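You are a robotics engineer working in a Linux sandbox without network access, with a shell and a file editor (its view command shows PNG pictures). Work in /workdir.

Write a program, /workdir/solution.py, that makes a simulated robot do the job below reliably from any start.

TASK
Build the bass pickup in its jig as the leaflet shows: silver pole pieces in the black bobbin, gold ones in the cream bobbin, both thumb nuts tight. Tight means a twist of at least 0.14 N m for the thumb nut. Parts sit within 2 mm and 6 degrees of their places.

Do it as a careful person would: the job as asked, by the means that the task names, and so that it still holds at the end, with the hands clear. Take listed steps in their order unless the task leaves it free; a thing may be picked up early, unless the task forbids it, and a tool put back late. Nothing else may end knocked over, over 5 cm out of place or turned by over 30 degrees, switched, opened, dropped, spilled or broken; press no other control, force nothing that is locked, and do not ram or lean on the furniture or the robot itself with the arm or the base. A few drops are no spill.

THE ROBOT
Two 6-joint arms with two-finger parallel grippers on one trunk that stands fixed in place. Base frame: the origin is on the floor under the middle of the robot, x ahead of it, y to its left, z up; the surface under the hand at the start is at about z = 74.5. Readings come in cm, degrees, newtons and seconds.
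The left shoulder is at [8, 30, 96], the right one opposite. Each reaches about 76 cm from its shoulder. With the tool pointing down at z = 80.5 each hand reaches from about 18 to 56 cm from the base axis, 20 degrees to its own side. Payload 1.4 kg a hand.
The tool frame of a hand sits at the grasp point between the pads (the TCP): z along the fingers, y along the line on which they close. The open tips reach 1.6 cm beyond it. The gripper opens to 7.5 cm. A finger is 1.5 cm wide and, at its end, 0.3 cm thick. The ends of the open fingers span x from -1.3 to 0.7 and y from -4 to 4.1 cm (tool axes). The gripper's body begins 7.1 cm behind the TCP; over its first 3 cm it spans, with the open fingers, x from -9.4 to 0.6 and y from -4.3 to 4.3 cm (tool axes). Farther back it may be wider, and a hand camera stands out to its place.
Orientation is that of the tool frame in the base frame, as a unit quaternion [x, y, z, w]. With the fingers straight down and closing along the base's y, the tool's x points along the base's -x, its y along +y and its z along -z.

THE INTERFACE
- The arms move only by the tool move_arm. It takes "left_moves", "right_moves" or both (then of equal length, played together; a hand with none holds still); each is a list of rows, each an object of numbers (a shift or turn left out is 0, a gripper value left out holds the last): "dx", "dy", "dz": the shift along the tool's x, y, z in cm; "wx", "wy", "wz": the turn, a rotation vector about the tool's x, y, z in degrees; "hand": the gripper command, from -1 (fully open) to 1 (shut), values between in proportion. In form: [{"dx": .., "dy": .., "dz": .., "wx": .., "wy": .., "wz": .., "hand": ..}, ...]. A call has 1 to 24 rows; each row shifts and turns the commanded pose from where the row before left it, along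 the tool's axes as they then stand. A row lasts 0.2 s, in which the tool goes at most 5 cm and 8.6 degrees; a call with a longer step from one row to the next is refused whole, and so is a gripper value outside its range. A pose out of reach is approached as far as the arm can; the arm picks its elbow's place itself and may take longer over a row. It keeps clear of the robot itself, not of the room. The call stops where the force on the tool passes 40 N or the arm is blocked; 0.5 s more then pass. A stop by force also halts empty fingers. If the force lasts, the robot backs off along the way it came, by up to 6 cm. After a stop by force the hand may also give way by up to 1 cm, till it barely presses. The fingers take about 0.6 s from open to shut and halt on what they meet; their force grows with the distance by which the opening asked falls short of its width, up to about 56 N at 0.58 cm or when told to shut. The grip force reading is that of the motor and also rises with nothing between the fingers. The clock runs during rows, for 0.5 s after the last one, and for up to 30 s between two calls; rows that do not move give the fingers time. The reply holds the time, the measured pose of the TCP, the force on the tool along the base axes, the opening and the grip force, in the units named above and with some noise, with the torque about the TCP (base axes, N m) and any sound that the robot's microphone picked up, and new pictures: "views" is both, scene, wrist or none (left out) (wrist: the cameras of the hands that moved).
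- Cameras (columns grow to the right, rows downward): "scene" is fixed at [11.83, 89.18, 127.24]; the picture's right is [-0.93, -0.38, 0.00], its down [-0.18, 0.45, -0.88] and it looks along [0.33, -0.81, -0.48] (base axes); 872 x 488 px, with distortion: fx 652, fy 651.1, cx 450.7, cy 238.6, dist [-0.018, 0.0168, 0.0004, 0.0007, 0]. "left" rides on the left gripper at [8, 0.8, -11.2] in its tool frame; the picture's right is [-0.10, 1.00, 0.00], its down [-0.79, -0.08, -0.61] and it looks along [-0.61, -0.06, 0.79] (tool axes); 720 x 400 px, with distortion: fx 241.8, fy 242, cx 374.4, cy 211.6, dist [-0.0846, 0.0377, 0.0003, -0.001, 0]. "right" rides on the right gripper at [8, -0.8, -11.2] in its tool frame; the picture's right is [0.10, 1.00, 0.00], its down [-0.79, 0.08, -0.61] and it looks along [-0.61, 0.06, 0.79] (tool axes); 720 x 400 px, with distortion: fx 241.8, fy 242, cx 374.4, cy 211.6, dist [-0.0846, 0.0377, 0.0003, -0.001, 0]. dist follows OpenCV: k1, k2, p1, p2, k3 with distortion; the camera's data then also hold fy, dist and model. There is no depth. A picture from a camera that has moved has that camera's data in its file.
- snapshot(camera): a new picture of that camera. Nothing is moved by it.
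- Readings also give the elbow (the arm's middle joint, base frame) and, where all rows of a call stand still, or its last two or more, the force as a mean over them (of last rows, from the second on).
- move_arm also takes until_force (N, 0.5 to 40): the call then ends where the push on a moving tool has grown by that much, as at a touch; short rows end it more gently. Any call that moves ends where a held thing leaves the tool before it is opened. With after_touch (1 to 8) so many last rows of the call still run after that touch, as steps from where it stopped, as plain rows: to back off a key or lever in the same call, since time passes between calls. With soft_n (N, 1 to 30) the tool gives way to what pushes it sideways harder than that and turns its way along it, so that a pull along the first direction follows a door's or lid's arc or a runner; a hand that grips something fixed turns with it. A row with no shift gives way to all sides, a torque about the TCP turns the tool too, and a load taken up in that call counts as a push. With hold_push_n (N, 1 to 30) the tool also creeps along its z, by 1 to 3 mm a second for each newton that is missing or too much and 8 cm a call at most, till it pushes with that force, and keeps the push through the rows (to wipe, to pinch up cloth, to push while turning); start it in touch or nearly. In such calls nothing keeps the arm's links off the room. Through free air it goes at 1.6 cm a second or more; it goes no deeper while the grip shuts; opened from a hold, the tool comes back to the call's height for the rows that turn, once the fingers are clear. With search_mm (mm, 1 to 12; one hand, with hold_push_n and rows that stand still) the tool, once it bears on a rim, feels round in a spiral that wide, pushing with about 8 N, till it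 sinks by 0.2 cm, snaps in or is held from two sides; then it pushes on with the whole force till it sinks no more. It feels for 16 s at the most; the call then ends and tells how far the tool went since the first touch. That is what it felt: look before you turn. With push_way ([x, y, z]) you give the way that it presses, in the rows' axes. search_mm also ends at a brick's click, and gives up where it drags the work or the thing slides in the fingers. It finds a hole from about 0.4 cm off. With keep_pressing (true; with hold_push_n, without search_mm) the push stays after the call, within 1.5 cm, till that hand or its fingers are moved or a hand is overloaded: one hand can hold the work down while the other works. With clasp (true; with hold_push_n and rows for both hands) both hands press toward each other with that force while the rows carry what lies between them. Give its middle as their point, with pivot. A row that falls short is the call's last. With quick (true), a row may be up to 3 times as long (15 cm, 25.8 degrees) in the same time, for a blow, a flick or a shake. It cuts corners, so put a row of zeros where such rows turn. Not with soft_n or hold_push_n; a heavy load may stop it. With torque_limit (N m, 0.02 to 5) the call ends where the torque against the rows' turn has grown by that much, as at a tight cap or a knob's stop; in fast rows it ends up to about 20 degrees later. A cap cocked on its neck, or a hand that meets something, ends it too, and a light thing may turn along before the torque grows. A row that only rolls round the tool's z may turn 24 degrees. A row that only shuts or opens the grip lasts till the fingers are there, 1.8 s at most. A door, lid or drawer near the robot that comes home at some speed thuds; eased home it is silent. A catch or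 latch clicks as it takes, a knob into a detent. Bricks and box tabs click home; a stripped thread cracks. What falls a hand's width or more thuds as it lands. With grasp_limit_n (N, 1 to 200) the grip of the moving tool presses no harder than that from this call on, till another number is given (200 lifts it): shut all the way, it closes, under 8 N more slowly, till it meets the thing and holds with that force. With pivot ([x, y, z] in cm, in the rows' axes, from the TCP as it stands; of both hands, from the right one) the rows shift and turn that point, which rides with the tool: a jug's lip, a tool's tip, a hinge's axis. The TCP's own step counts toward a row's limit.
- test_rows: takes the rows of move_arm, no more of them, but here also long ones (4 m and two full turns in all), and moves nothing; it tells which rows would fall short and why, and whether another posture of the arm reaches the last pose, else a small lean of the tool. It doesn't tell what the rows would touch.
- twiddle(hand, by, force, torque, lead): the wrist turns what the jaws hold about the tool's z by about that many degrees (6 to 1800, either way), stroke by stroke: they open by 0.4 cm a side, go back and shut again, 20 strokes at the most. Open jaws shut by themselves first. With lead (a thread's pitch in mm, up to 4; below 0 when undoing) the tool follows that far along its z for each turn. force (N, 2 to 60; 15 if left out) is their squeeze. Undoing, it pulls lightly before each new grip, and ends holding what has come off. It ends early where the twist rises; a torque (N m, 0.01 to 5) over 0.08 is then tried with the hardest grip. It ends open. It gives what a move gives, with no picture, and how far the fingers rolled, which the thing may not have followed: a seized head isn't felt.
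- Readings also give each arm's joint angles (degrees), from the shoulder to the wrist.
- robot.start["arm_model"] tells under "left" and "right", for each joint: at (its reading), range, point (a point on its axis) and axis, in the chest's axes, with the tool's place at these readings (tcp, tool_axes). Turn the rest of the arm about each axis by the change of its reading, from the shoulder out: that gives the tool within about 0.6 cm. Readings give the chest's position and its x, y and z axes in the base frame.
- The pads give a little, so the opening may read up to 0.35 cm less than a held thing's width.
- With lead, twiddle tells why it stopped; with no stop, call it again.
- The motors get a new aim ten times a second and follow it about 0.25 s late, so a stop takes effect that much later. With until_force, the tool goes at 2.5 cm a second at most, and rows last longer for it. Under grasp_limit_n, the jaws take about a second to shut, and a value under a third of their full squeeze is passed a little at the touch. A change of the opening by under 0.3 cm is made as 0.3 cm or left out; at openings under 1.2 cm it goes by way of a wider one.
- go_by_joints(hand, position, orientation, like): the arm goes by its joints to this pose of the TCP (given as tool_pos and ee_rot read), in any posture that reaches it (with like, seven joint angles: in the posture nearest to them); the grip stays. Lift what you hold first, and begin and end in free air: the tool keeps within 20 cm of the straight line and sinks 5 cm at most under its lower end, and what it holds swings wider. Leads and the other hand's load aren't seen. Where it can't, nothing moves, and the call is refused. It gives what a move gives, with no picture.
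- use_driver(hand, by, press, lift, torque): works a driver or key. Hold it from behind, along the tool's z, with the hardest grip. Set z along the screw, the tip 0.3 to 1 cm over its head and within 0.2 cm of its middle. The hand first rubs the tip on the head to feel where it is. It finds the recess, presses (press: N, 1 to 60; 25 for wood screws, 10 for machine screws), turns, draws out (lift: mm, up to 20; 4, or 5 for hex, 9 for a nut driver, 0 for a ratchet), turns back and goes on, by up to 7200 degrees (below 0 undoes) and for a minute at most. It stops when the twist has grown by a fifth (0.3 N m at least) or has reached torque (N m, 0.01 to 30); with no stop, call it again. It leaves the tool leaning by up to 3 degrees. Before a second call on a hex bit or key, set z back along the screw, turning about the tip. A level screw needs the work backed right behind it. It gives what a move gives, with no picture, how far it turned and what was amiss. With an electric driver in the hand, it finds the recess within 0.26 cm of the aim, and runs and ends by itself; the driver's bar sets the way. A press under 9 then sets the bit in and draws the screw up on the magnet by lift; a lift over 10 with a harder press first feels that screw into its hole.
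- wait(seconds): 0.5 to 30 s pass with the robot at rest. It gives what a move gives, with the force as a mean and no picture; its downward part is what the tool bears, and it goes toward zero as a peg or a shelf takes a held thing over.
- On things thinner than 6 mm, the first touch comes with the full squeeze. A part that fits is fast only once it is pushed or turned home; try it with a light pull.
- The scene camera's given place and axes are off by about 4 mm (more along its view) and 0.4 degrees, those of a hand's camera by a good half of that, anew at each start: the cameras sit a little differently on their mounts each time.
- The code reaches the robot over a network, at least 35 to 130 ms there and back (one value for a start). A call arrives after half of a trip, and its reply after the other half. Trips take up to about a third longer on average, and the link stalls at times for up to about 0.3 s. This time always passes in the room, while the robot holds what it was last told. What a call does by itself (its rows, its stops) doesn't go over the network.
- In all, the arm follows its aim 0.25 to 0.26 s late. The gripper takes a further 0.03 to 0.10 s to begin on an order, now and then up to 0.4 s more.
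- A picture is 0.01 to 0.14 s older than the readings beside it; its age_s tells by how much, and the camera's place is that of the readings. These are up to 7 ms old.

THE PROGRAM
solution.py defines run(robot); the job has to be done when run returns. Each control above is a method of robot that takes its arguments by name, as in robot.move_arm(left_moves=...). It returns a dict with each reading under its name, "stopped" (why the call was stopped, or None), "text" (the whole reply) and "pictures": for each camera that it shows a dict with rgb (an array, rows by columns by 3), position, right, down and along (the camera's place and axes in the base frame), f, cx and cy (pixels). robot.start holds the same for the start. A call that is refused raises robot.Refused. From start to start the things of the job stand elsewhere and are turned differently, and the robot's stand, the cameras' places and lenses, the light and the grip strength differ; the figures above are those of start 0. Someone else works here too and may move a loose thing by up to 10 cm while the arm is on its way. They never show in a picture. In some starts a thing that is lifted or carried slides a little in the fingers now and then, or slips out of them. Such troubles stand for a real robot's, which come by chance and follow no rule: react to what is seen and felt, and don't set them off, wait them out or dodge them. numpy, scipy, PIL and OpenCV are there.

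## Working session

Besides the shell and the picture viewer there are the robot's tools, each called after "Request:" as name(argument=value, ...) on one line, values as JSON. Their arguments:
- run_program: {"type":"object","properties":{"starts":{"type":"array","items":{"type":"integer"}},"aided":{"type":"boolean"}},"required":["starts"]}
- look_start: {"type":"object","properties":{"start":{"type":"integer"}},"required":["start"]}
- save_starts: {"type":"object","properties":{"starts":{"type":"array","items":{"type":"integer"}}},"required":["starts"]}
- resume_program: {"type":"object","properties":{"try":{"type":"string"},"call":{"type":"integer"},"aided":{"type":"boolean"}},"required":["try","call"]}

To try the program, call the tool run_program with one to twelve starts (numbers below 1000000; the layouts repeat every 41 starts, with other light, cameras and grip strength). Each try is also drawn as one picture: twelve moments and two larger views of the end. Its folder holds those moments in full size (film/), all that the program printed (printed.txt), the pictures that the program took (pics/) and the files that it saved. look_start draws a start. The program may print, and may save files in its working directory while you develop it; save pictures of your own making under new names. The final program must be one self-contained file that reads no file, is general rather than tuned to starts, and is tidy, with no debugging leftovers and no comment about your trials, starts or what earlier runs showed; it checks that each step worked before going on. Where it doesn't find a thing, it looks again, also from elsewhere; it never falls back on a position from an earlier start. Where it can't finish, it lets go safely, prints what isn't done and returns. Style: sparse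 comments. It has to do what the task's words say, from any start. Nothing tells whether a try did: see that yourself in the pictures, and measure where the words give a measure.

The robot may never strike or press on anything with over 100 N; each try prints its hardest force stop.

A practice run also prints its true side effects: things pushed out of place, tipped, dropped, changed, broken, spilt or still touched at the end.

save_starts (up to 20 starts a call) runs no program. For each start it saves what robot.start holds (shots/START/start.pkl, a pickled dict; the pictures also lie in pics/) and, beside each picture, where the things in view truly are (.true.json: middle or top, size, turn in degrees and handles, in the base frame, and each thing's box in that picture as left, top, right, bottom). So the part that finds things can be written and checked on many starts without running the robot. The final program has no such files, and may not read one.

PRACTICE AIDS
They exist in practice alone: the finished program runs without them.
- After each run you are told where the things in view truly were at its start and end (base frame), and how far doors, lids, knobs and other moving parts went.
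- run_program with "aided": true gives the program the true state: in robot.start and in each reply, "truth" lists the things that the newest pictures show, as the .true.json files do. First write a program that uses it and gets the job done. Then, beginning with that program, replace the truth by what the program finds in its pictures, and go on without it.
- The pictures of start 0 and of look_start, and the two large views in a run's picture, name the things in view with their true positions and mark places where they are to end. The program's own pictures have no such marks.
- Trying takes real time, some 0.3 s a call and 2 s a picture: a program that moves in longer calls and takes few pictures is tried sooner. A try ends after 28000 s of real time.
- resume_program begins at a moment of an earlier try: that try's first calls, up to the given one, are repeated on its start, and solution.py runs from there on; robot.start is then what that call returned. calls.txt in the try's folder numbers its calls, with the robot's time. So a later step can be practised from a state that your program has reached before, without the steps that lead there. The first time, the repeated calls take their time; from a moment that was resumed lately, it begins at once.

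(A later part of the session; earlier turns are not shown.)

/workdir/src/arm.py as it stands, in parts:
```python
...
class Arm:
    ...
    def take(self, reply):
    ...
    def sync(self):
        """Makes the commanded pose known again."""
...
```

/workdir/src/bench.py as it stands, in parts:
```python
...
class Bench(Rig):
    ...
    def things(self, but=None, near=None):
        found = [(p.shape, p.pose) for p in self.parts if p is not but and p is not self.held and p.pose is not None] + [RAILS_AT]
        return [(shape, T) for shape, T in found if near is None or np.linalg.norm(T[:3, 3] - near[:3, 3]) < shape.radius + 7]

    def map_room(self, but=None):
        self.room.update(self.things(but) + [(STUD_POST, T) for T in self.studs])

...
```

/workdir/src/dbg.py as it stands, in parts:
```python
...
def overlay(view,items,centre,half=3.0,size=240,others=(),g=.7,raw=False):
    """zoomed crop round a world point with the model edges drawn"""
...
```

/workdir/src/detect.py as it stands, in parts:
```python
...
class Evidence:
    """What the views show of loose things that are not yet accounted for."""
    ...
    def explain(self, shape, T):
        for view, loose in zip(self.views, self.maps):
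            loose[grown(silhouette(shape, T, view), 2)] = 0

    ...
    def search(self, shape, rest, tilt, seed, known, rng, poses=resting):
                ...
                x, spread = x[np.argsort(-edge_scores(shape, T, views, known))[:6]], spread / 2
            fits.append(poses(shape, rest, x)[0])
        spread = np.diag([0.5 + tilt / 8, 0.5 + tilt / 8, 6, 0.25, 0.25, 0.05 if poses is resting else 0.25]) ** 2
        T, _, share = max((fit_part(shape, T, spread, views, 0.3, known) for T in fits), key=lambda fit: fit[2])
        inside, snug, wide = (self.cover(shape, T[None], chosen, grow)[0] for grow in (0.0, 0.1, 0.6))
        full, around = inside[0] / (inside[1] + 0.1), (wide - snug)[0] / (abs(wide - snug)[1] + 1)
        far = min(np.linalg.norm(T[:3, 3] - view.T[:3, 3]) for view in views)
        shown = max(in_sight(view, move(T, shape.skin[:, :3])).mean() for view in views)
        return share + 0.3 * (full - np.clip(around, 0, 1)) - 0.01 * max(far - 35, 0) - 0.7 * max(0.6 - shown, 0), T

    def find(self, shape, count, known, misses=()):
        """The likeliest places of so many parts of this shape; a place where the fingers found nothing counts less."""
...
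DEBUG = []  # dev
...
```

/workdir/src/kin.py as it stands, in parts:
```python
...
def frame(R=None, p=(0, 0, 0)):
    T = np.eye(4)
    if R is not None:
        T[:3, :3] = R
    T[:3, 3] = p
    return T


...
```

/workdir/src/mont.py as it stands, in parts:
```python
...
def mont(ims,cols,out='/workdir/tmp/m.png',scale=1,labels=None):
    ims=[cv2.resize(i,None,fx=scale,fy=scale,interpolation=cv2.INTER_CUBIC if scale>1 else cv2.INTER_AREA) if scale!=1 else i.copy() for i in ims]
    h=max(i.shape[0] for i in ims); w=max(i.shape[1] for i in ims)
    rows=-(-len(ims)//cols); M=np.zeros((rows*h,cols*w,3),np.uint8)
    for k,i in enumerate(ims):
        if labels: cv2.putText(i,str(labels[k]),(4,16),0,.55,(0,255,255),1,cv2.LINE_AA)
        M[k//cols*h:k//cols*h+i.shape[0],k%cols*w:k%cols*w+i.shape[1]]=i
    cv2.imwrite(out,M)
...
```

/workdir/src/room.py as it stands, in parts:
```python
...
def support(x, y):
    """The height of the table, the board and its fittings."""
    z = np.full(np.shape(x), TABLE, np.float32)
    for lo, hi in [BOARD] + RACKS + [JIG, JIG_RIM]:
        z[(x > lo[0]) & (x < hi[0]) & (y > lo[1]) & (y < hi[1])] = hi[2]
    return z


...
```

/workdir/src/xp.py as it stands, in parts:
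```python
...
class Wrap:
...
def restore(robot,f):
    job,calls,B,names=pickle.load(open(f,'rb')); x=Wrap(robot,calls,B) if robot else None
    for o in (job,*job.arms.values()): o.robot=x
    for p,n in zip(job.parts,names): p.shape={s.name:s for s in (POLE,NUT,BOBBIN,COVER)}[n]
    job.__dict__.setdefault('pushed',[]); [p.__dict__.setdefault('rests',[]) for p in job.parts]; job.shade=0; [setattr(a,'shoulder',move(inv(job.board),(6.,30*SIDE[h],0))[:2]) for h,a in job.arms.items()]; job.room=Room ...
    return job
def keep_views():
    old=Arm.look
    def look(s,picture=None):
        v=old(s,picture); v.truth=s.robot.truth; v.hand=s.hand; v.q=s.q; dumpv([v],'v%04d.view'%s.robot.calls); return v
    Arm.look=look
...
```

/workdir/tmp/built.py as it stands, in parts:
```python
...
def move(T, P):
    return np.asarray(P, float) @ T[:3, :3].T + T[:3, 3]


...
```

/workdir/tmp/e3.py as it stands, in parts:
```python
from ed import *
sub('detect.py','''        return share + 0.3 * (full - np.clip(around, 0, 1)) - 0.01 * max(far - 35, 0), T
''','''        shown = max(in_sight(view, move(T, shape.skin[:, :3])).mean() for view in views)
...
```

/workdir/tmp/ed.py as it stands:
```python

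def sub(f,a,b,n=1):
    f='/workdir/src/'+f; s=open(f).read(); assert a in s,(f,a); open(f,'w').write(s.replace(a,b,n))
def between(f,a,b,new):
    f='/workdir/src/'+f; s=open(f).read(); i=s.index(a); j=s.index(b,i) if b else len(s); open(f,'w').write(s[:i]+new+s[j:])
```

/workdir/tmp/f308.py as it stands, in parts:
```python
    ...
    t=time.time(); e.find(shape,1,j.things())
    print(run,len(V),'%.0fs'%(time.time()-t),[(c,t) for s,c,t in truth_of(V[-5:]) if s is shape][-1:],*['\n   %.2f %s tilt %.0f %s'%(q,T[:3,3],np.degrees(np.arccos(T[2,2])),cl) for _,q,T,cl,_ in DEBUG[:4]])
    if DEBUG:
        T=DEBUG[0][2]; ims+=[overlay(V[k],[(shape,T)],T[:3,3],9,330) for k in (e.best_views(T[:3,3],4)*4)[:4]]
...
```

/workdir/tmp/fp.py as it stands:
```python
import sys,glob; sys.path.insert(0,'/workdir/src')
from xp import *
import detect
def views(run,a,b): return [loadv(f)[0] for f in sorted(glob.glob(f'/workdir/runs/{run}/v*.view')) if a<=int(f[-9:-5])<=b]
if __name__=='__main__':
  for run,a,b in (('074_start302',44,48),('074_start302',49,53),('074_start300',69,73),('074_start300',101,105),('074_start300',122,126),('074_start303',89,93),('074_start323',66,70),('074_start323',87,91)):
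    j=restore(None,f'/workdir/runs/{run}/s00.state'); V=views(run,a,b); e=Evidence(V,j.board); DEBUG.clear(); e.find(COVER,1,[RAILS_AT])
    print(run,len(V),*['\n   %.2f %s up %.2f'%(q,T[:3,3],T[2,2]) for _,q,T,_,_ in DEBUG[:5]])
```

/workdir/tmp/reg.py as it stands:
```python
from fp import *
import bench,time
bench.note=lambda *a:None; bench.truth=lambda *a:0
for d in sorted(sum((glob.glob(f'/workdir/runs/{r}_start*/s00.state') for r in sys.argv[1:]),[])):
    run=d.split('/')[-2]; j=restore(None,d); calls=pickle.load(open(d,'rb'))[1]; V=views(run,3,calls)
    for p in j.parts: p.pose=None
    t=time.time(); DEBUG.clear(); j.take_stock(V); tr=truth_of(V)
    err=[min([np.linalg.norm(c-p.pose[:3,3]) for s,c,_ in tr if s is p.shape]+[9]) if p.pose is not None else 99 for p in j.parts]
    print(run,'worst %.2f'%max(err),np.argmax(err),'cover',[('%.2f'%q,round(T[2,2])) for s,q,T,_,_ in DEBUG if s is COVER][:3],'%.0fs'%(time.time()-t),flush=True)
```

```bash
cd /workdir; cat src/arm.py
```

```text
from board import *

# A finger's outline as its camera sees it (tool axes, y from the pad outward).
FINGER = np.array([(0.825, 1.664, -4.2), (0.74, 0.629, -1.481), (0.717, 0.16, 1.219), (0.602, -0.055, 1.29), (-0.379, -0.072, 1.24),
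                   (-1.572, -0.094, -0.206), (-3.648, 0.045, -2.523)])
SMALLEST_STEP = np.array([0.03, 0.04, 0.06, 0.08, 0.1, 0.3])
JITTER = np.array([0.05, 0.1, 0.08, 0.12, 0.12, 0.15])
INCHING_LEAD = np.array([0.9, 0.55, 0.5, 0.65, 0.6, 0.9])
FULL_OPENING = 7.5
BEAM = ((-20.0, -44.5, 70.0), (14.6, 44.5, 86.6))
HAND_CORNERS = np.r_[lattice([7.4, 10.7], [-2.1, 2.1], [-10.3, -13.2]), lattice([-9.4, 0.7], [-6.5, 6.5], [-5.5, -10.0])]


def finger_edges(width):
    out = []
    for s in (1, -1):
        Y = (FINGER + [0, width / 2, 0]) * [1, s, 1]
        ways = [(0, s, 0)] * 2 + [(0.6, 0, 0.8)] + [(0, -s, 0)] * 3
        out += [segment(a, b, way, 0.25) for a, b, way in zip(Y, Y[1:], ways)]
    return np.concatenate(out)


def finger_border(inner, outer):
    top = inner.max(-1)
    return (np.ptp(inner, axis=-1) < 0.3 * top + 8) & (top < 110) & (outer.sum(-1) > 1.25 * inner.sum(-1))


def gravity_torques(hand, q):
    T, chain = forward(hand, q, True)
    p = [link[:3, 3] for link in chain]
    masses = [((p[1] + p[2]) / 2, 1.3, 1), ((p[2] + p[3]) / 2, 1.0, 2), (p[4], 0.7, 3), (move(T, [-4.4, 0, -11]), 0.9, 5)]
    return np.array([sum(np.cross(c - p[j], [0, 0, -0.0981 * m]) @ chain[j][:3, JOINT_AXES[j]] for c, m, last in masses if j <= last)
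                     for j in range(6)])


def twist(T, origin):
    """The turn and shift, in outer axes, that take origin to T."""
    return np.r_[rotvec(T[:3, :3] @ origin[:3, :3].T), T[:3, 3] - origin[:3, 3]]


class Arm:
    """One arm. A Kalman filter learns from the pictures where the hand truly is for given readings.

    Its state: base (6), joint zeros (6), joint sag (6), joint play (6), camera mount (6), passing joint errors (6), zoom.
    """

    def __init__(self, robot, hand, board):
        self.robot, self.hand, self.board = robot, hand, board
        self.shoulder = move(inv(board), (6.0, 30.0 * SIDE[hand], 0))[:2]
        self.q, self.slack = None, np.zeros(6)
        self.passing = np.array([0.12, 0.12, 0.15, 0.2, 0.25, 0.25])
        self.x = np.r_[np.zeros(12), 0, 0.1, 0.1, 0.7, 0.7, 0, np.zeros(19)]
        self.P = np.diag(np.r_[0.2, 0.2, 0.5, 0.8, 0.8, 0.4, [2.5] * 6, 0, 0.1, 0.15, 0.5, 0.8, 0, 0.1, 0.03, 0.03, 0.05, 0.15, 0.15,
                               [0.4] * 3, [0.4] * 3, self.passing, 0.7] ** 2)
        self.take(robot.start)
        self.command, self.lag, self.sag = None, np.array([0.27, 0.95, 0.52, 0.5, 0.53, 0.4]), np.array([0, -0.15, -0.13, 0, 0, 0])
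        self.given_mount = inv(self.read) @ View(robot.start["pictures"][hand]).given
        self.mount, self.mount_spread = self.given_mount.copy(), np.diag([0.15, 0.15, 0.15, 0.45, 0.25, 0.5, 0.001]) ** 2

    def take(self, reply):
        self.reply, self.width = reply, reply[self.hand + "_grip_width"]
        s, a = SIDE[self.hand], reply[self.hand + "_joint angles"]
        q = np.array([-s * a[0], a[1], a[3], a[4], s * (a[5] - 90), s * a[6]])
        T, chain = forward(self.hand, q, True)
        J = np.radians([np.cross(link[:3, k], T[:3, 3] - link[:3, 3]) for link, k in zip(chain, JOINT_AXES)]).T
        q = q + J.T @ np.linalg.solve(J @ J.T + 0.04 * np.eye(3), reply[self.hand + "_tool_pos"] - T[:3, 3])
        self.read = forward(self.hand, q)
        if self.q is not None:
            self.slack = np.clip(self.slack + (q - self.q) / 0.25, -1, 1)
            keep = np.ones(37)
            keep[30:36] = np.exp(-np.linalg.norm(q - self.q) / 40 - np.abs(q - self.q).clip(0, 1) / 8)
            self.x, self.P = self.x * keep, self.P * np.outer(keep, keep)
            self.P[30:36, 30:36] += np.diag(self.passing ** 2 * (1 - keep[30:36] ** 2))
        self.q = q

    def joint_errors(self, x, torques):
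        return x[6:12] + x[12:18] * torques + x[18:24] * self.slack + x[30:36]

    def camera_at(self, q, x=None, torques=None):
        x = self.x if x is None else x
        T = forward(self.hand, q + self.joint_errors(x, gravity_torques(self.hand, q) if torques is None else torques))
        return frame(rot(x[:3]), x[3:6]) @ inv(self.board) @ T @ self.given_mount @ frame(rot(x[24:27]), x[27:30])

    def tool_at(self, q):
        return self.camera_at(q) @ inv(self.mount)

    @property
    def pose(self):
        return self.tool_at(self.q)

    def true_joints(self, T):
        x = self.x
        hand = self.mount @ inv(self.given_mount @ frame(rot(x[24:27]), x[27:30]))
        return joints(self.hand, self.board @ inv(frame(rot(x[:3]), x[3:6])) @ T @ hand)

    def joints_for(self, T):
        """The readings at which the tool is truly at T."""
        q = true = self.true_joints(T)[0]
        for _ in range(3):
            q = true - self.joint_errors(self.x, gravity_torques(self.hand, q))
        return np.clip(q, JOINT_LOW - 1, JOINT_HIGH + 1)

    def strain(self, T):
        """How awkward the arm's posture is with the tool at these poses; inf where it cannot get."""
        q, stretch = self.true_joints(T)
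        q = q - self.joint_errors(self.x, gravity_torques(self.hand, [0, 45, 70, 45, 0, 0]))
        spares = np.minimum(q - JOINT_LOW, JOINT_HIGH - q)
        spare = spares[..., [0, 1, 3, 4, 5]].min(-1)
        cost = np.maximum(stretch - 45.5, 0) ** 2 / 6 + np.maximum(1 - spare / 12, 0) ** 2 * 2 + np.maximum(q[..., 2] - 140, 0) / 15
        fine = (stretch < LONGEST) & (spares.min(-1) > 0)
        P = placed(forward(self.hand, q[fine]), HAND_CORNERS)
        fine[fine] = np.maximum(P - BEAM[1], BEAM[0] - P).max(-1).min(-1) > 1.7
        return np.where(fine, cost, np.inf)

    def look(self, picture=None):
        """Takes a picture and learns the hand's place from the board in it."""
        view = View(picture or self.robot.snapshot(camera=self.hand)["pictures"][self.hand])
        torques = gravity_torques(self.hand, self.q)
        view.T, view.f = self.camera_at(self.q), view.f * (1 + self.x[36] / 100)
        H = np.zeros((7, 37))
        H[:6] = np.stack([twist(self.camera_at(self.q, self.x + d, torques), view.T) for d in 0.01 * np.eye(37)], 1) / 0.01
        H[6, 36] = 1
        S = H @ self.P @ H.T + np.diag([0.03, 0.03, 0.03, 0.01, 0.01, 0.01, 0.01]) ** 2
        doubt = math.sqrt(np.trace(S[:3, :3])) * 4.2 + math.sqrt(np.trace(S[3:6, 3:6])) * 10
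        change, spread, view.agree = fit_camera(view, S, max(2 * doubt, 10))
        view.spread, view.change = spread, change
        K = self.P @ H.T @ np.linalg.inv(S)
        self.x, self.P = self.x + K @ change, self.P - K @ (S - spread) @ K.T
        left = twist(view.T, self.camera_at(self.q))
        self.x = self.x + K @ np.r_[left, 0]
        if self.width > FULL_OPENING - 0.1:
            self.find_fingers(view)
        view.tool = view.T @ inv(self.mount)
        view.hands = [(view.tool, self.width)]
        return view

    def find_fingers(self, view):
        def measure(view, reach):
            E = finger_edges(self.width)
            uv, n, ok = in_picture(view, E)
            off, contrast = seek(view, uv, n, reach, finger_border)
            ok &= contrast > 0
            return E[ok, 0], (uv + off[:, None] * n)[ok], n[ok]

        seen, zoom, view.T = view.T, view.f, self.mount
        _, spread, agree = fit_camera(view, self.mount_spread, 60 * math.sqrt(self.mount_spread[5, 5]), measure)
        if agree > 45:
            self.mount, self.mount_spread = view.T, spread + np.diag([0.01] * 6 + [0]) ** 2
        view.T, view.f = seen, zoom

    def play(self, commands, openings={}, **options):
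        """Sends commanded poses (base frame) as rows, with openings by their numbers. Gives the reason if the call was stopped.

        The robot keeps two decimals of a row, so the command is followed in those too.
        """
        rows, last = [], self.command
        for number, T in enumerate(commands):
            start, d = last, twist(T, last)
            n = max(1, math.ceil(max(np.linalg.norm(d[:3]) / 8.3, np.linalg.norm(d[3:]) / 4.8)))
            for k in range(n):
                step = inv(last) @ shifted(start, d * (k + 1) / n)
                row = np.r_[step[:3, 3], rotvec(step[:3, :3])].round(2)
                rows.append(dict(zip(("dx", "dy", "dz", "wx", "wy", "wz"), row.tolist())))
                last = last @ frame(rot(row[3:]), row[:3])
            if number in openings:
                rows[-1]["hand"] = float(np.clip(1 - 2 * openings[number] / FULL_OPENING, -1, 1))
        for k in range(0, len(rows), 24):
            self.take(self.robot.move_arm(**{self.hand + "_moves": rows[k:k + 24]}, **options))
            if self.reply["stopped"]:
                stopped = self.reply["stopped"]
                self.sync()
                return stopped
        self.command = last
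        return None

    def sync(self):
        """Makes the commanded pose known again."""
        self.command = self.read
        try:
            self.take(self.robot.go_by_joints(hand=self.hand, position=self.read[:3, 3].tolist(),
                                              orientation=Rotation.from_matrix(self.read[:3, :3]).as_quat().tolist()))
        except self.robot.Refused as refusal:
            print("Refused:", refusal)

    def drag(self, q):
        """How far each joint trails its command; the shoulder's friction grows with its load."""
        return self.lag * [1, 0.3 + 0.078 * abs(gravity_torques(self.hand, q)[1]), 1, 1, 1, 1]

    def follow(self, path, free=True, **options):
        """Leads the joints through the readings in path, each commanded ahead by what its friction holds it back."""
        lead = np.clip((joints(self.hand, self.command)[0] - self.q - self.sag) / self.drag(self.q), -1, 1)
        lead = np.where(np.abs(path[-1] - self.q) < SMALLEST_STEP, 0, lead)
        commands, last, start = [], self.q, self.q
        for q in path:
            lead, last = np.clip(lead + (q - last) / SMALLEST_STEP * 2 * (np.abs(np.array(path) - start).max(0) > SMALLEST_STEP), -1, 1), q
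            commands.append(forward(self.hand, q + lead * self.drag(q) + self.sag))
        stopped = self.play(commands, **options)
        if free and not stopped and np.linalg.norm(twist(forward(self.hand, last), self.read)[3:]) > 0.6:
            note("  short", last - self.q, self.q)
            self.sync()
            return "the arm fell short" if np.abs(last - self.q).max() > 4 else None
        if free and not stopped and last[2] > 50:
            short = np.clip(last - self.q, -0.5, 0.5) * (np.abs(lead) > 0.99) * (np.abs(self.q - start) > 1.0)
            self.lag, self.sag = np.clip(self.lag + 0.1 * short * lead, 0.1, 2.0), self.sag + 0.08 * short
        return stopped

    def line(self, T, step=1.5, **options):
        start = self.pose
        d = twist(T, start)
        n = max(1, math.ceil(max(np.linalg.norm(d[:3]) / (4 * step), np.linalg.norm(d[3:]) / step)))
        return self.follow([self.joints_for(shifted(start, d * k / n)) for k in range(1, n + 1)], **options)

    def sunk(self, q, point, height):
        """The joints q with the shoulder turned till a point of the tool is at this height."""
        q, step = q.copy(), np.array([0, 0.1, 0, 0, 0, 0])
        for _ in range(2):
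            a, b = (move(self.tool_at(p), point)[2] for p in (q, q + step))
            q += step * (height - a) / (b - a)
        return q

    def sink(self, point, height):
        """Moves by the shoulder alone, so that the other joints stay where their friction holds them."""
        goal = self.sunk(self.q, point, height)
        n = 1 + int(abs(move(self.pose, point)[2] - height) / 0.3)
        return self.follow([self.q + (goal - self.q) * (k + 1) / n for k in range(n)], free=False)

    def aim(self, points, goals, tolerance=0.04, tries=10):
        """Inches a few joints till sinking will bring the points of the tool onto their goals. Gives the miss that is left."""
        points, goals = np.atleast_2d(points), np.atleast_2d(goals)
        middle, height, extra = points.mean(0), goals[:, 2].mean(), np.zeros(6)

        def entry(q):
            return move(self.tool_at(self.sunk(q, middle, height)), points)[:, :2].ravel()

        for k in range(tries + 1):
            for more in (0.0, 0.2, 0.4):
                if not 0.15 < move(self.pose, middle)[2] - height < 1.0:
                    self.sink(middle, height + 0.5 + more)
            miss = goals[:, :2].ravel() - entry(self.q)
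            worst = np.linalg.norm(miss.reshape(-1, 2), axis=1).max()
            if worst < tolerance or k == tries:
                return worst
            J = np.stack([entry(self.q + 0.1 * step) - entry(self.q) for step in np.eye(6)], 1) / 0.1
            rise = np.array([move(self.tool_at(self.q + 0.1 * step) - self.pose, middle)[2] for step in np.eye(6)]) / 0.1
            lever, plans = np.linalg.norm(J, axis=0) / math.sqrt(len(points)), []
            for chosen in ([5, 2], [5, 3], [0, 2], [0, 3], [5, 0]) if len(points) == 1 else ([0, 2, 5], [0, 3, 5], [0, 2, 4], [0, 3, 4]):
                d = np.zeros(6)
                d[chosen] = np.linalg.lstsq(J[:, chosen], miss, rcond=None)[0]
                d *= np.abs(d) * lever > 0.6 * tolerance
                plans.append((np.linalg.norm(miss - J @ d) + (d != 0) @ (JITTER * lever) + 0.2 * abs(rise @ d) + 0.02 * np.abs(d).sum(), d))
            d, before = min(plans, key=lambda plan: plan[0])[1], self.q
            command = self.q + self.sag + d + np.sign(d) * (INCHING_LEAD + extra) * self.drag(self.q)
            command[1] -= 0.4 * (k % 2)
            self.play([forward(self.hand, command)])
            extra = np.where((self.q - before) * d < 0.3 * d ** 2, extra + 0.2, 0)
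            note("    aim %.2f" % worst, d, self.q - before)

    def grip(self, width, force=200):
        return self.play([self.command], {0: width}, grasp_limit_n=force)
```

```bash
cd /workdir; cat >> src/xp.py <<'E'

def later(j,shape=None,at=None):
    """the state is older than the moment resumed"""
    keep_views()
    for a in j.arms.values(): a.take(j.robot.start); a.sync(); a.look()
    j.busy=set(HANDS); j.jig_known=False
    if shape:
        p=[p for p in j.parts if p.shape is shape and not p.fitted][0]; p.pose=frame(None,at); p.sharp=False
    j.map_room(); return j
E
./go "import job; job.QUICK=1; play(later(restore(robot,'/workdir/runs/076_start325/s09.state')),1)"
```

```text
(no output)
```

Request:
resume_program(try="076_start325", call=734, aided=true)

```text
start 325: the program ran to its end; ended at 1137 s after 85 calls; force stops 0; side effects: none; picture: runs/077_start325/film.png
truly, at the start (base frame, cm): wound bobbin middle [40.8, 8.2, 76.0], turned 34.0 degrees; pole piece middle [51.6, 7.1, 76.5], turned -32.0 degrees; pole piece middle [42.5, -15.8, 76.5], turned -173.0 degrees; pole piece middle [43.6, 16.4, 76.5], turned 72.0 degrees; pole piece middle [49.1, -0.4, 76.5], turned -120.0 degrees; wound bobbin middle [67.2, -2.1, 76.0], turned 83.0 degrees; pole piece middle [44.7, -13.1, 76.5], turned 6.0 degrees; pole piece middle [42.0, -31.8, 76.5], turned -139.0 degrees; pole piece middle [46.9, -11.3, 76.5], turned -3.0 degrees; pole piece middle [51.5, 4.2, 76.5], turned 26.0 degrees; bass pickup cover middle [62.0, -25.0, 76.4], turned -95.0 degrees; thumb nut middle [50.0, -14.8, 76.4], turned -19.0 degrees; thumb nut middle [53.5, -19.6, 76.4], turned -59.0 degrees; pickup baseplate middle [54.5, -5.0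, 78.2], turned -90.0 degrees; pickup kit board middle [54.5, -5.0, 76.1], turned -90.0 degrees
truly, at the end (base frame, cm): wound bobbin middle [53.4, -5.1, 78.3], turned 90.0 degrees; pole piece middle [53.3, -4.1, 78.8], turned -27.0 degrees; pole piece middle [53.4, -6.0, 78.8], turned -140.0 degrees; pole piece middle [53.3, -7.9, 78.8], turned 34.0 degrees; pole piece middle [53.4, -2.3, 78.8], turned 46.0 degrees; wound bobbin middle [55.7, -5.1, 78.3], turned -90.0 degrees; pole piece middle [55.7, -4.1, 78.8], turned -53.0 degrees; pole piece middle [55.6, -2.3, 78.8], turned -177.0 degrees; pole piece middle [55.7, -6.0, 78.8], turned -8.0 degrees; pole piece middle [55.7, -7.9, 78.8], turned 146.0 degrees; bass pickup cover middle [62.0, -25.0, 76.4], turned -95.0 degrees; thumb nut middle [50.1, -14.8, 76.4], turned -19.0 degrees; thumb nut middle [53.5, -19.6, 76.4], turned -59.0 degrees; pickup baseplate middle [54.5, -5.1, 78.2], turned -90.0 degrees; pickup kit board middle [54.5, -5.0, 76.1], turned -90.0 degrees; pickup leaflet middle [82.5, -9.0, 87.8], turned -91.0 degrees
truly, parts that move: piano eighth octave c key slides from 0 (shut) to 10 (open) mm: -0 at the start, -0 to -0 on the way, -0 at the end; piano seventh octave b key slides from 0 (shut) to 10 (open) mm: -0 at the start, -0 to -0 on the way, -0 at the end; piano seventh octave a key slides from 0 (shut) to 10 (open) mm: -0 at the start, -0 to -0 on the way, -0 at the end
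fitted 10 failures 10 calls 819
```

```bash
cd /workdir; grep "DROP\|Trying\|<<<\|found\|rough\|route\|push" runs/077_start325/log.txt | cut -c1-190;  ./go "import job; job.QUICK=1; play(later(restore(robot,'/workdir/runs/076_start308/s10.state'),COVER,(0,0,7.4)),1)"
```

```text
found pole [-5.31  6.15  0.45] [-0.2  -0.98  0.  ] 0.31 TRUE[-0.09 -0.05  0.05] t90 y77 #751
route pole [-5.31  6.15  0.45] left cost inf direct inf start inf to [-1.19  2.78  3.89] [0. 0. 1.] G [ 0. 90.  0.] [ 1.05  0.   -0.1 ]
rough pole [-5.31  6.15  0.45] left 14.0 [-29.88 115.    20.   -87.     2.35  72.85] 0.95 [0.25 0.   0.1 ]
push pole [-5.31  6.15  0.45] yaw -78 left [-5.31  8.95  0.45] -78 [-0.64  0.   -0.77] [-5.46  4.29] [0. 4.] 0.0
  push from [-0.21 -0.38  0.    0.17 -0.08  0.16] [-28.92  57.22  71.18  30.97 -33.3  -54.3 ] TRUE[-0.09 -0.05  0.05] t90 y77 #761
  push to [-1.33 -0.36 -0.63  0.1  -0.61  0.57] [-24.79  53.7   77.08  30.98 -35.9  -59.2 ] TRUE[-1.19 -0.85  0.05] t90 y74 #762
found pole [-6.51  8.09  0.45] [-0.27 -0.96 -0.  ] 0.58 TRUE[0.01 0.01 0.05] t90 y74 #767
route pole [-6.51  8.09  0.45] right cost 4.1 direct 4.1 start 3.1 to [-1.19  2.78  3.89] [0. 0. 1.] G [ 0. 50.  0.] [1.26 0.   1.27]
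<<< silver pole 4 True call 819 t 1137 cpu 16 05:59
```

Request:
resume_program(try="076_start308", call=709, aided=true)

```text
start 308: the program ran to its end; ended at 1168 s after 140 calls; force stops 0; side effects: none; picture: runs/078_start308/film.png
truly, at the start (base frame, cm): wound bobbin middle [39.1, 14.2, 75.6], turned 86.0 degrees; pole piece middle [51.1, 35.0, 75.6], turned -42.0 degrees; pole piece middle [41.2, -7.0, 76.5], turned 92.0 degrees; pole piece middle [32.1, 21.7, 75.6], turned -121.0 degrees; pole piece middle [45.9, 11.3, 76.5], turned -116.0 degrees; wound bobbin middle [62.6, -1.3, 76.0], turned 49.0 degrees; pole piece middle [42.2, -19.8, 76.5], turned -165.0 degrees; pole piece middle [39.8, -27.9, 75.0], turned 91.0 degrees; pole piece middle [45.5, -24.4, 76.5], turned 127.0 degrees; pole piece middle [52.9, 9.0, 76.5], turned 123.0 degrees; bass pickup cover middle [62.5, -16.0, 76.4], turned -67.0 degrees; thumb nut middle [52.2, -25.0, 76.5], turned -157.0 degrees; thumb nut middle [40.2, -34.0, 75.6], turned -146.0 degrees; pickup baseplate middle [54.5, 0.0, 78.2], turned -90.0 degrees; pickup kit board middle [54.5, 0.0, 76.1], turned -90.0 degrees
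truly, at the end (base frame, cm): pole piece middle [53.3, -1.0, 78.8], turned -49.0 degrees; pole piece middle [53.3, -2.9, 78.8], turned 91.0 degrees; pole piece middle [53.3, 2.8, 78.8], turned -60.0 degrees; pole piece middle [53.3, 0.9, 78.8], turned 104.0 degrees; pole piece middle [55.7, 0.9, 78.8], turned 154.0 degrees; pole piece middle [55.7, -1.0, 78.8], turned -59.0 degrees; pole piece middle [55.7, -2.9, 78.8], turned 60.0 degrees; pole piece middle [55.7, 2.8, 78.8], turned -110.0 degrees; bass pickup cover middle [54.5, -0.1, 78.7], turned -90.0 degrees; thumb nut middle [52.3, -25.2, 76.5], turned -67.0 degrees; thumb nut middle [40.2, -34.0, 75.6], turned -146.0 degrees; pickup baseplate middle [54.5, -0.1, 78.2], turned -90.0 degrees; pickup kit board middle [54.5, 0.0, 76.1], turned -90.0 degrees; pickup leaflet middle [82.0, -4.7, 87.8], turned -88.0 degrees; yellow band t-shirt middle [56.2, 50.8, 78.0], its own corners (two of the hem, then the upper outer ends) [[60.4, 53.4, 74.6], [56.5, 49.7, 74.6], [44.9, 53.5, 74.6], [53.2, 54.4, 74.6]], the middle of its top edge [53.0, 52.9, 80.3], 16% lying open
truly, parts that move: piano eighth octave c key slides from 0 (shut) to 10 (open) mm: -0 at the start, -0 to -0 on the way, -0 at the end; piano seventh octave b key slides from 0 (shut) to 10 (open) mm: -0 at the start, -0 to -0 on the way, -0 at the end; piano seventh octave a key slides from 0 (shut) to 10 (open) mm: -0 at the start, -0 to -0 on the way, -0 at the end
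fitted 11 failures 5 calls 818
```

```bash
cd /workdir; grep "DROP\|Trying\|<<<\|found\|rough\|route\|push\|short\|in jig" runs/078_start308/log.txt | cut -c1-190
```

```text
Trying again: a cover is lost
found cover [ 3.49 -4.9   3.2 ] [ 0.46 -0.17  0.87] 0.00 TRUE[ 0.01  0.   -0.  ] t30 y5 #783
route cover [ 3.44 -4.9   3.21] right cost 3.0 direct 3.0 start 1.6 to [ 0.02 -0.04  4.1 ] [0. 0. 1.] G [  0. -54.   0.] [-1.97  0.    2.12]
  short [-0.09 -0.85  0.37 -0.    0.05 -0.04] [ 22.55  56.37  58.36  35.97   2.59 -21.4 ]
  in jig [-0.06  0.15 -0.11  0.   -0.01  0.01] [0.51 0.2 ] TRUE[-0.03 -0.05 -0.01] t0 y0 #818
<<< cover True call 818 t 1168 cpu 70 06:19
```

```bash
cd /workdir; ./go "import job; job.QUICK=1; play(later(restore(robot,'/workdir/runs/076_start314/s01.state'),BOBBIN,(-1.4,0.2,6)),1)"
```

```text
(no output)
```

Request:
resume_program(try="076_start314", call=193, aided=true)

```text
start 314: the program ran to its end; ended at 471 s after 97 calls; force stops 0; side effects: none; picture: runs/079_start314/film.png
truly, at the start (base frame, cm): wound bobbin middle [45.9, 35.0, 75.6], turned -94.0 degrees; pole piece middle [36.2, 14.2, 75.6], turned -165.0 degrees; pole piece middle [45.7, -19.6, 76.5], turned 149.0 degrees; pole piece middle [46.7, 7.1, 76.5], turned -155.0 degrees; pole piece middle [41.3, 12.0, 76.5], turned 67.0 degrees; wound bobbin middle [65.7, -0.9, 76.0], turned -5.0 degrees; pole piece middle [44.9, -30.5, 76.5], turned 11.0 degrees; pole piece middle [47.3, -8.0, 76.5], turned 19.0 degrees; pole piece middle [38.3, -8.1, 75.6], turned -72.0 degrees; pole piece middle [39.8, 5.3, 75.0], turned -92.0 degrees; bass pickup cover middle [63.6, -18.0, 76.4], turned 58.0 degrees; thumb nut middle [46.4, -0.7, 76.5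], turned 99.0 degrees; thumb nut middle [52.0, -9.7, 76.5], turned -3.0 degrees; pickup baseplate middle [54.5, 0.0, 78.2], turned -90.0 degrees; pickup kit board middle [54.5, 0.0, 76.1], turned -90.0 degrees
truly, at the end (base frame, cm): wound bobbin middle [53.4, 0.0, 78.3], turned 90.0 degrees; pole piece middle [36.2, 14.2, 75.6], turned -165.0 degrees; pole piece middle [46.7, 7.1, 76.5], turned -155.0 degrees; pole piece middle [41.3, 12.0, 76.5], turned 67.0 degrees; wound bobbin middle [55.7, 0.0, 78.3], turned 90.0 degrees; pole piece middle [44.9, -30.5, 76.5], turned 11.0 degrees; pole piece middle [38.3, -8.1, 75.6], turned -72.0 degrees; pole piece middle [39.8, 5.3, 75.0], turned -92.0 degrees; bass pickup cover middle [63.6, -18.0, 76.4], turned 58.0 degrees; thumb nut middle [46.6, -0.6, 76.5], turned 13.0 degrees; pickup baseplate middle [54.5, 0.0, 78.2], turned -90.0 degrees; pickup kit board middle [54.5, 0.0, 76.1], turned -90.0 degrees; pickup leaflet middle [82.0, -1.2, 87.8], turned -91.0 degrees; yellow band t-shirt middle [56.2, 50.8, 78.0], its own corners (two of the hem, then the upper outer ends) [[60.4, 53.5, 74.6], [56.4, 49.8, 74.6], [44.9, 53.5, 74.6], [53.2, 54.4, 74.6]], the middle of its top edge [53.0, 52.9, 80.3], 16% lying open
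truly, parts that move: piano eighth octave c key slides from 0 (shut) to 10 (open) mm: -0 at the start, -0 to -0 on the way, -0 at the end; piano seventh octave b key slides from 0 (shut) to 10 (open) mm: -0 at the start, -0 to -0 on the way, -0 at the end; piano seventh octave a key slides from 0 (shut) to 10 (open) mm: -0 at the start, -0 to -0 on the way, -0 at the end
fitted 2 failures 2 calls 231
```

```bash
cd /workdir; grep "DROP\|Trying\|<<<\|found\|rough\|route\|push\|short\|in jig\|refit" runs/079_start314/log.txt | cut -c1-190; cat tmp/l29.py tmp/far2.py
```

```text
  refit bobbin share 0.10 [ 2.34  0.49  4.35  0.2   0.18 -0.07] [202, 384] TRUE[ 2.4  -0.38 -3.03] t0 y0 #151
found bobbin [-0.55  5.19  3.75] [-0.52  0.12  0.85] -0.48 TRUE[0.05 0.01 0.05] t34 y-1 #155
route bobbin [-0.55  5.19  3.75] left cost 4.8 direct 8.3 start 1.8 to [-26.62   2.15  -0.25] [0. 0. 1.] G [ 18.  18. -89.] [0.   0.46 1.41]
  refit bobbin share 0.45 [-0.08 -0.03 -0.11 -0.01 -0.04 -0.  ] [245] TRUE[0.06 0.05 0.05] t34 y-1 #159
  refit bobbin share 0.39 [-0.09 -0.06 -0.58 -0.01 -0.   -0.  ] [223] TRUE[0.07 0.05 0.06] t34 y-1 #161
  refit bobbin share 0.44 [-0.12  0.01  0.08 -0.    0.02 -0.  ] [221] TRUE[0.07 0.03 0.06] t34 y-1 #163
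  refit bobbin share 0.42 [-0.05 -0.02 -0.15  0.08 -0.05 -0.  ] [242] TRUE[-0.01  0.08  0.07] t34 y-2 #165
found bobbin [-26.65   2.34  -0.03] [0.04 0.12 0.99] -0.78 TRUE[ 0.15 -0.04 -0.27] t0 y-90 #177
route bobbin [-26.65   2.34  -0.03] right cost 0.9 direct 0.9 start 0.6 to [-1.46  0.49  4.06] [ 0.17 -0.05  0.98] G [  0. -44.   0.] [-0.66  0.    1.85]
  refit bobbin share 0.52 [ 0.17 -0.08  3.28  0.14 -0.49 -0.  ] [207] TRUE[ 0.02  0.44 -0.27] t0 y-90 #182
  refit bobbin share 0.46 [ 0.22  0.    0.6   0.02 -0.18 -0.  ] [172] TRUE[-0.    0.62 -0.27] t0 y-90 #184
  refit bobbin share 0.46 [ 0.21 -0.01  0.3  -0.02 -0.06  0.  ] [181] TRUE[ 0.01  0.68 -0.27] t0 y-90 #186
  refit bobbin share 0.43 [ 0.18  0.03 -0.01 -0.02 -0.08  0.  ] [154] TRUE[ 0.03  0.76 -0.27] t0 y-90 #188
Trying again: the bobbin was missed by the fingers
found bobbin [-26.97   2.16  -0.26] [0.01 0.01 1.  ] -0.79 TRUE[ 0.07  0.04 -0.04] t0 y-90 #204
route bobbin [-26.97   2.16  -0.26] right cost 1.0 direct 1.0 start 0.7 to [-1.48  0.48  4.06] [ 0.17 -0.05  0.98] G [  0. -44.   0.] [-0.66  0.    1.85]
  refit bobbin share 0.60 [-0.19 -0.05  0.76  0.12 -0.08 -0.02] [173] TRUE[-0.06  0.13 -0.02] t0 y-90 #206
  refit bobbin share 0.61 [-0.09 -0.11  0.21  0.   -0.04 -0.02] [142] TRUE[-0.06  0.17  0.01] t0 y-90 #208
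  refit bobbin share 0.65 [ 0.16 -0.2  -0.43 -0.01  0.06 -0.02] [139] TRUE[-0.05  0.11  0.02] t0 y-90 #210
  refit bobbin share 0.66 [ 0.23 -0.17 -0.53 -0.    0.04 -0.02] [121] TRUE[-0.05  0.07  0.04] t0 y-90 #212
  refit bobbin share 0.68 [ 0.22 -0.05  0.04 -0.07  0.03 -0.01] [115] TRUE[0.02 0.04 0.15] t0 y-90 #215
  short [ 0.04 -0.48 -0.44 -0.13 -0.01 -0.12] [ 34.7   52.49  65.9   33.8  -14.3  -31.8 ]
  short [ 0.01 -0.2  -0.59  0.02  0.19  0.04] [ 34.47  54.39  66.58  31.69 -14.01 -31.8 ]
  in jig [ 0.32 -3.33  0.39  0.12 -0.02  0.01] [0.47 0.55 0.31 0.45 0.32 0.3 ] TRUE[-0.05  0.04 -0.06] t0 y0 #231
<<< black bobbin True call 231 t 470 cpu 21 06:28
import sys; sys.path.insert(0,'/workdir/src')
from xp import *
j=restore(None,'/workdir/runs/069_start193/s00.state')
part=max((p for p in j.parts if p.shape is BOBBIN),key=lambda p:p.pose[0,3])
arm=j.arms['left']
for at in (frame(rot([0,0,-1]),(15.28,18.25,-.24)),):
    j.map_room(part)
    frames,poses,risks=slides(j.room,BOBBIN,at,True); fingers,eff=PUSHERS[True]
    for line in range(len(frames)):
        h=line//4*10
        if frames[line,0,1,3]>at[1,3]+2 and h==90:
            T=frames[line]@fingers[:,None]
            st=arm.strain(T)
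            for k in np.flatnonzero(np.isfinite(st[:,:3]).all(1)):
                print(T[k,0,:3,2],T[k,0,2,:2],'str',arm.true_joints(T[k])[1][::3],'fing',j.room.gaps(T[k],finger_points(0.),[0])[0][::3],'body',j.room.gaps(T[k],BODY_POINTS,[2])[0][::3],BODY_POINTS[move(T[k,0],BODY_POINTS)[:,2].argmin()])
print(np.unique(fingers[:,2,:3].round(2),axis=0))
import sys; sys.path.insert(0,'/workdir/src'); sys.path.insert(0,'/workdir/tmp')
from xp import *
import bench,json,glob
Arm.sync=lambda s:None
Arm.look=lambda s,p=None:None
import rig
class Fake:
    def __init__(s,i): s.start=pickle.load(open(f'/workdir/shots/{i}/start.pkl','rb'))
def items(i): return list({(t['name'],tuple(t['centre'])):t for f in glob.glob(f'/workdir/shots/{i}/pics/*.true.json') for t in json.load(open(f))['things']}.values())
def ideal(i):
    it=items(i)
    b=[t for t in it if t['name'] in('pickup baseplate','pickup kit board')]
    B=true_board([dict(b[0],name='pickup kit board')]) if b else find_board(View(Fake(i).start['pictures']['scene'])); j=Job(Fake(i),B)
    for t in it:
        if t['name'] not in SH: continue
        sh=SH[t['name']]; c=move(inv(B),t['centre']); yaw=t['yaw']-rotvec(B[:3,:3])[2]
        if sh in (BOBBIN,COVER):
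            T=frame(rot([0,0,yaw+90]),c)
            if t['tilt']>80: T=T@frame(rot([0,90,0]))
            elif t['tilt']>2:
                Ts=[frame(rot([0,0,a])@rot([t['tilt'],0,0])@rot([0,0,-a])@T[:3,:3],c) for a in range(0,360,3)]
                def pen(T): P=move(T,np.r_[sh.points,sh.skin[:,:3]]); return np.maximum(support(P[:,0],P[:,1])-P[:,2],0).max()
                T=min(Ts,key=pen)
        else: T=frame(rot([0,0,yaw])@rot([0,t['tilt'],0]),c)
        p=next((p for p in j.parts if p.shape is sh and p.pose is None),None)
        if p: p.pose=T; p.sharp=True
    return j
GOAL={'bobbin':(.8,.4,3.9),'cover':(0,0,4.1),'nut':(0,STUD,4.5),'pole':(ROW,2.85,3.9)}
if __name__=='__main__':
  for i in range(41):
    j=ideal(i); n=sum(p.pose is not None for p in j.parts)
    if n<13: print(i,'known',n)
    for p in j.parts:
        if p.pose is None: continue
        b=move(j.board,p.pose[:3,3]); v=min((b[:2]-(6,s*30) for s in (1,-1)),key=np.linalg.norm); r=np.linalg.norm(v)
        j.map_room(p); g=GRASPS[p.shape.name]
        c=min((reach_costs(a,j.room,g,p.pose)[0]+g.costs).min() for a in j.arms.values())
        if c>5:
            ax=(j.board@p.pose)[:2,1]; a=np.degrees(np.arccos(abs(unit(ax)@unit(v))))
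            print(i,'jig %.0f'%j.board[0,3],p.shape.name,p.pose[:3,3].round(1),'base',b[:2].round(1),'r %.1f'%r,'axis-radial %.0f'%a,'tilt %.0f'%np.degrees(np.arccos(p.pose[2,2])),'cost %.1f'%c,flush=True)
```

```bash
cd /workdir/tmp; cat > f314.py <<'E'
from fp import *
j=restore(None,f'/workdir/runs/076_start314/s01.state'); V=views('079_start314',174,177); e=Evidence(V,j.board); DEBUG.clear()
shape=BOBBIN
part=[p for p in j.parts if p.shape is shape and not p.fitted][0]; part.pose=None
for th in j.things(): e.explain(*th)
e.find(shape,1,j.things())
print(len(V),*['\n   %.2f %s tilt %.0f %s'%(q,T[:3,3],np.degrees(np.arccos(T[2,2])),cl) for _,q,T,cl,_ in DEBUG[:4]])
mont([overlay(v,[(shape,d[2])],d[2][:3,3],7,400) for v in V[:2] for d in DEBUG[:3]],3)
E
python f314.py
```

```text
2 
   0.68 [-26.65   2.34  -0.03] tilt 7 False 
   0.67 [-26.62   2.38  -0.26] tilt 1 True 
   0.56 [-26.69   2.31   0.13] tilt 16 True 
   0.40 [-26.62   2.05   0.19] tilt 90 True
```

View /workdir/tmp/m.png

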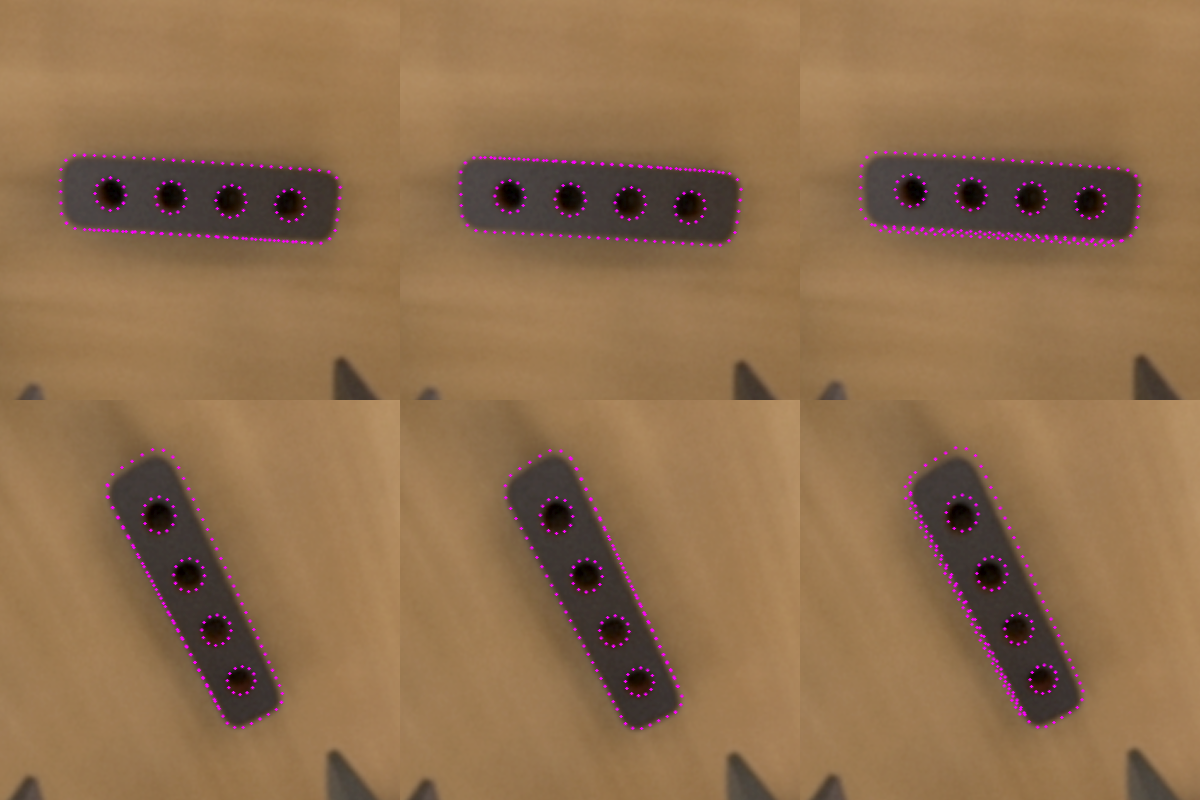

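```bash
cd /workdir/tmp; cat > e1.py <<'E'
from ed import *
sub('detect.py','''        return share + 0.3 * (full - np.clip(around, 0, 1)) - 0.01 * max(far - 35, 0) - 0.7 * max(0.6 - shown, 0), T''','''        unpropped = shape in (COVER, BOBBIN) and 0.1 < abs(T[2, 2]) < 0.998 and np.ptp(support(*move(T, shape.points).T[:2])) == 0
        return share + 0.3 * (full - np.clip(around, 0, 1)) - 0.01 * max(far - 35, 0) - 0.7 * max(0.6 - shown, 0) - 0.08 * unpropped, T''')
E
python e1.py; python f314.py; timeout 560 python reg.py 071
```

```text
2 
   0.67 [-26.62   2.38  -0.26] tilt 1 False 
   0.60 [-26.65   2.34  -0.03] tilt 7 True 
   0.48 [-26.69   2.31   0.13] tilt 16 True 
   0.40 [-26.62   2.05   0.19] tilt 90 True
071_start230 worst 0.15 9 cover [('0.79', 1), ('0.76', 1), ('0.58', -1)] 39s
071_start233 worst 0.16 2 cover [('0.83', 1), ('0.82', 1), ('0.54', -1)] 41s
071_start235 worst 0.11 1 cover [('0.88', 1), ('0.59', -1), ('0.40', 0)] 38s
071_start236 worst 0.14 2 cover [('0.80', 1), ('0.50', -1), ('0.32', 0)] 39s
071_start237 worst 0.81 2 cover [('0.76', 1), ('0.48', -1), ('0.42', 0)] 40s
071_start238 worst 99.00 4 cover [('0.82', 1), ('0.64', -1), ('0.44', 0)] 41s
071_start239 worst 0.11 3 cover [('0.82', 1), ('0.59', -1)] 34s
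071_start240 worst 0.12 3 cover [('0.88', 1), ('0.57', -1), ('0.44', 0)] 42s
071_start250 worst 0.13 2 cover [('0.79', 1), ('0.77', 1), ('0.52', -1)] 43s
071_start252 worst 0.13 2 cover [('0.79', 1), ('0.77', 1), ('0.60', -1)] 40s
071_start258 worst 0.08 1 cover [('0.93', 1), ('0.63', -1), ('0.50', 0)] 44s
071_start260 worst 0.09 1 cover [('0.92', 1), ('0.61', -1), ('0.41', 0)] 46s
```

```bash
cd /workdir/tmp; grep "Trying\|<<<\|found bobbin\|rough\|route\|push\|beam" ../runs/069_start193/log.txt | cut -c1-200 | head -20; python l29.py 2>&1 | head -20 | cut -c1-260; grep -n "LONGEST\|JOINT_LOW\|JOINT_HIGH" ../src/kin.py; sed -n 73,110p ../src/kin.py
```

```text
found bobbin [-18.37  13.15  -0.29] [-0.   -0.01  1.  ] -0.71 TRUE[-0.03 -0.05 -0.01] t0 y-66 #48
found bobbin [14.36 17.8   0.37] [ 0.4  -0.01  0.92] 0.81 TRUE[-0.06 -0.1   0.03] t23 y-7 #48
found bobbin [14.29 17.8   0.44] [ 0.4  -0.01  0.91] 0.41 TRUE[ 0.01 -0.1  -0.04] t23 y-7 #64
route bobbin [14.29 17.8   0.44] left cost inf direct inf start inf to [0.91 0.5  4.06] [ 0.17 -0.05  0.98] G [ 41.  41. -83.] [0.   0.95 3.81]
rough bobbin [14.29 17.8   0.44] left 14.0 [  0.33  90.74  20.    87.   -53.67  76.24] 2.2 [0.   0.95 3.81]
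Trying again: the bobbin is out of the hands' reach
found bobbin [14.67 17.71  0.32] [-0.58  0.1   0.81] 0.46 TRUE[-0.37 -0.01  0.08] t23 y-7 #82
route bobbin [14.67 17.71  0.32] left cost inf direct inf start inf to [0.91 0.5  4.06] [ 0.17 -0.05  0.98] G [ 41.  41. -83.] [0.   0.95 3.81]
rough bobbin [14.67 17.71  0.32] left 14.0 [  1.16  92.21  20.    37.4  -60.36  78.88] 2.2 [0.   0.95 3.81]
   beam 9 82.4 14.0 [15. 22. -3.] [15. 16. -6.]
   beam 16 83.0 14.0 [15. 26. -2.] [15. 20. -4.] [15. 15. -6.]
   beam 40 83.7 14.0 [15. 30. -4.] [15. 24. -6.] [15. 19. -3.] [15. 14. -2.]
   beam 50 85.7 14.0 [16. 33. -5.] [ 15.  28. -10.] [ 15.  23. -10.] [ 16.  26. -13.] [15. 18. -3.] [15. 13. -2.]
   beam 46 88.9 14.0 [16. 34. -9.] [ 15.  31. -10.] [15. 27. -2.] [16. 25.  7.]
   beam 49 93.3 14.0 [15. 31.  8.] [16. 34.  7.] [ 16.  30. -15.] [15. 23. -1.] [16. 27. 14.] [16. 21. 14.]
   beam 61 95.6 14.0 [15. 32. 10.] [15. 29.  3.] [16. 27. -9.] [16. 25. 15.] [16. 19. 13.]
   beam 53 97.8 14.0 [15. 34. 13.] [15. 30. 16.] [16. 29. -9.] [16. 23.  6.]
   beam 27 100.5 14.0 [15. 35. 14.] [15. 32. 21.] [15. 30.  6.] [16. 27. -1.] [16. 22.  7.]
   beam 43 107.1 14.0 [14. 33. 27.] [16. 29.  2.] [15. 30. 24.] [16. 26.  3.]
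push bobbin [14.67 17.71  0.32] yaw -6 left [14.86 21.69 -0.33] -3 [-0.43  0.75 -0.5 ] [13.54 20.52] [0.37 3.94] 1.0
[ 0.87 -0.23 -0.44] [-0.45  0.78] str [51.16 50.03 49.52 49.63] fing [0.9  0.91 1.09 1.09] body [ 0.09  0.82 -8.9  -8.9 ] [  9.6  -1.9 -10.2]
[[-0.9   0.   -0.44]
 [-0.89 -0.16 -0.44]
 [-0.89  0.16 -0.44]
 [-0.87  0.   -0.5 ]
 [-0.84 -0.31 -0.44]
 [-0.84  0.31 -0.44]
 [-0.83  0.   -0.56]
 [-0.82 -0.14 -0.56]
 [-0.82  0.14 -0.56]
 [-0.78 -0.45 -0.44]
 [-0.78 -0.28 -0.56]
 [-0.78 -0.14 -0.62]
 [-0.78  0.14 -0.62]
 [-0.78  0.28 -0.56]
 [-0.78  0.45 -0.44]
 [-0.75 -0.43 -0.5 ]
 [-0.75  0.43 -0.5 ]
 [-0.74  0.   -0.67]
 [-0.73 -0.13 -0.67]
11:JOINT_LOW, JOINT_HIGH = np.array([-100, -80, 21, -86, -80, -115]), np.array([100, 114, 168, 86, 80, 115])
12:JOINT_AXES, LONGEST = (2, 1, 1, 1, 0, 2), 51.4
53:    dc = np.clip(d, 2.0, LONGEST + 0.17)
def forward(hand, q, links=False):
    """The tool's pose at joint angles q."""
    angles, T, chain = np.subtract(q, [0, 0, 90, 90, 0, 0]), np.eye(4), []
    for k, at in enumerate([(6.0, 30.0 * SIDE[hand], 96.0), (2, 0, 0), (0, 0, 26.4), (24.5, 0, 6), (0, 0, -7.4), (0, 0, 0)]):
        T = T @ hinge(JOINT_AXES[k], angles[..., k], at)
        chain.append(T)
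    T = T @ frame(DOWN, (-4.4, 0, -16.63))
    return (T, chain) if links else T
```

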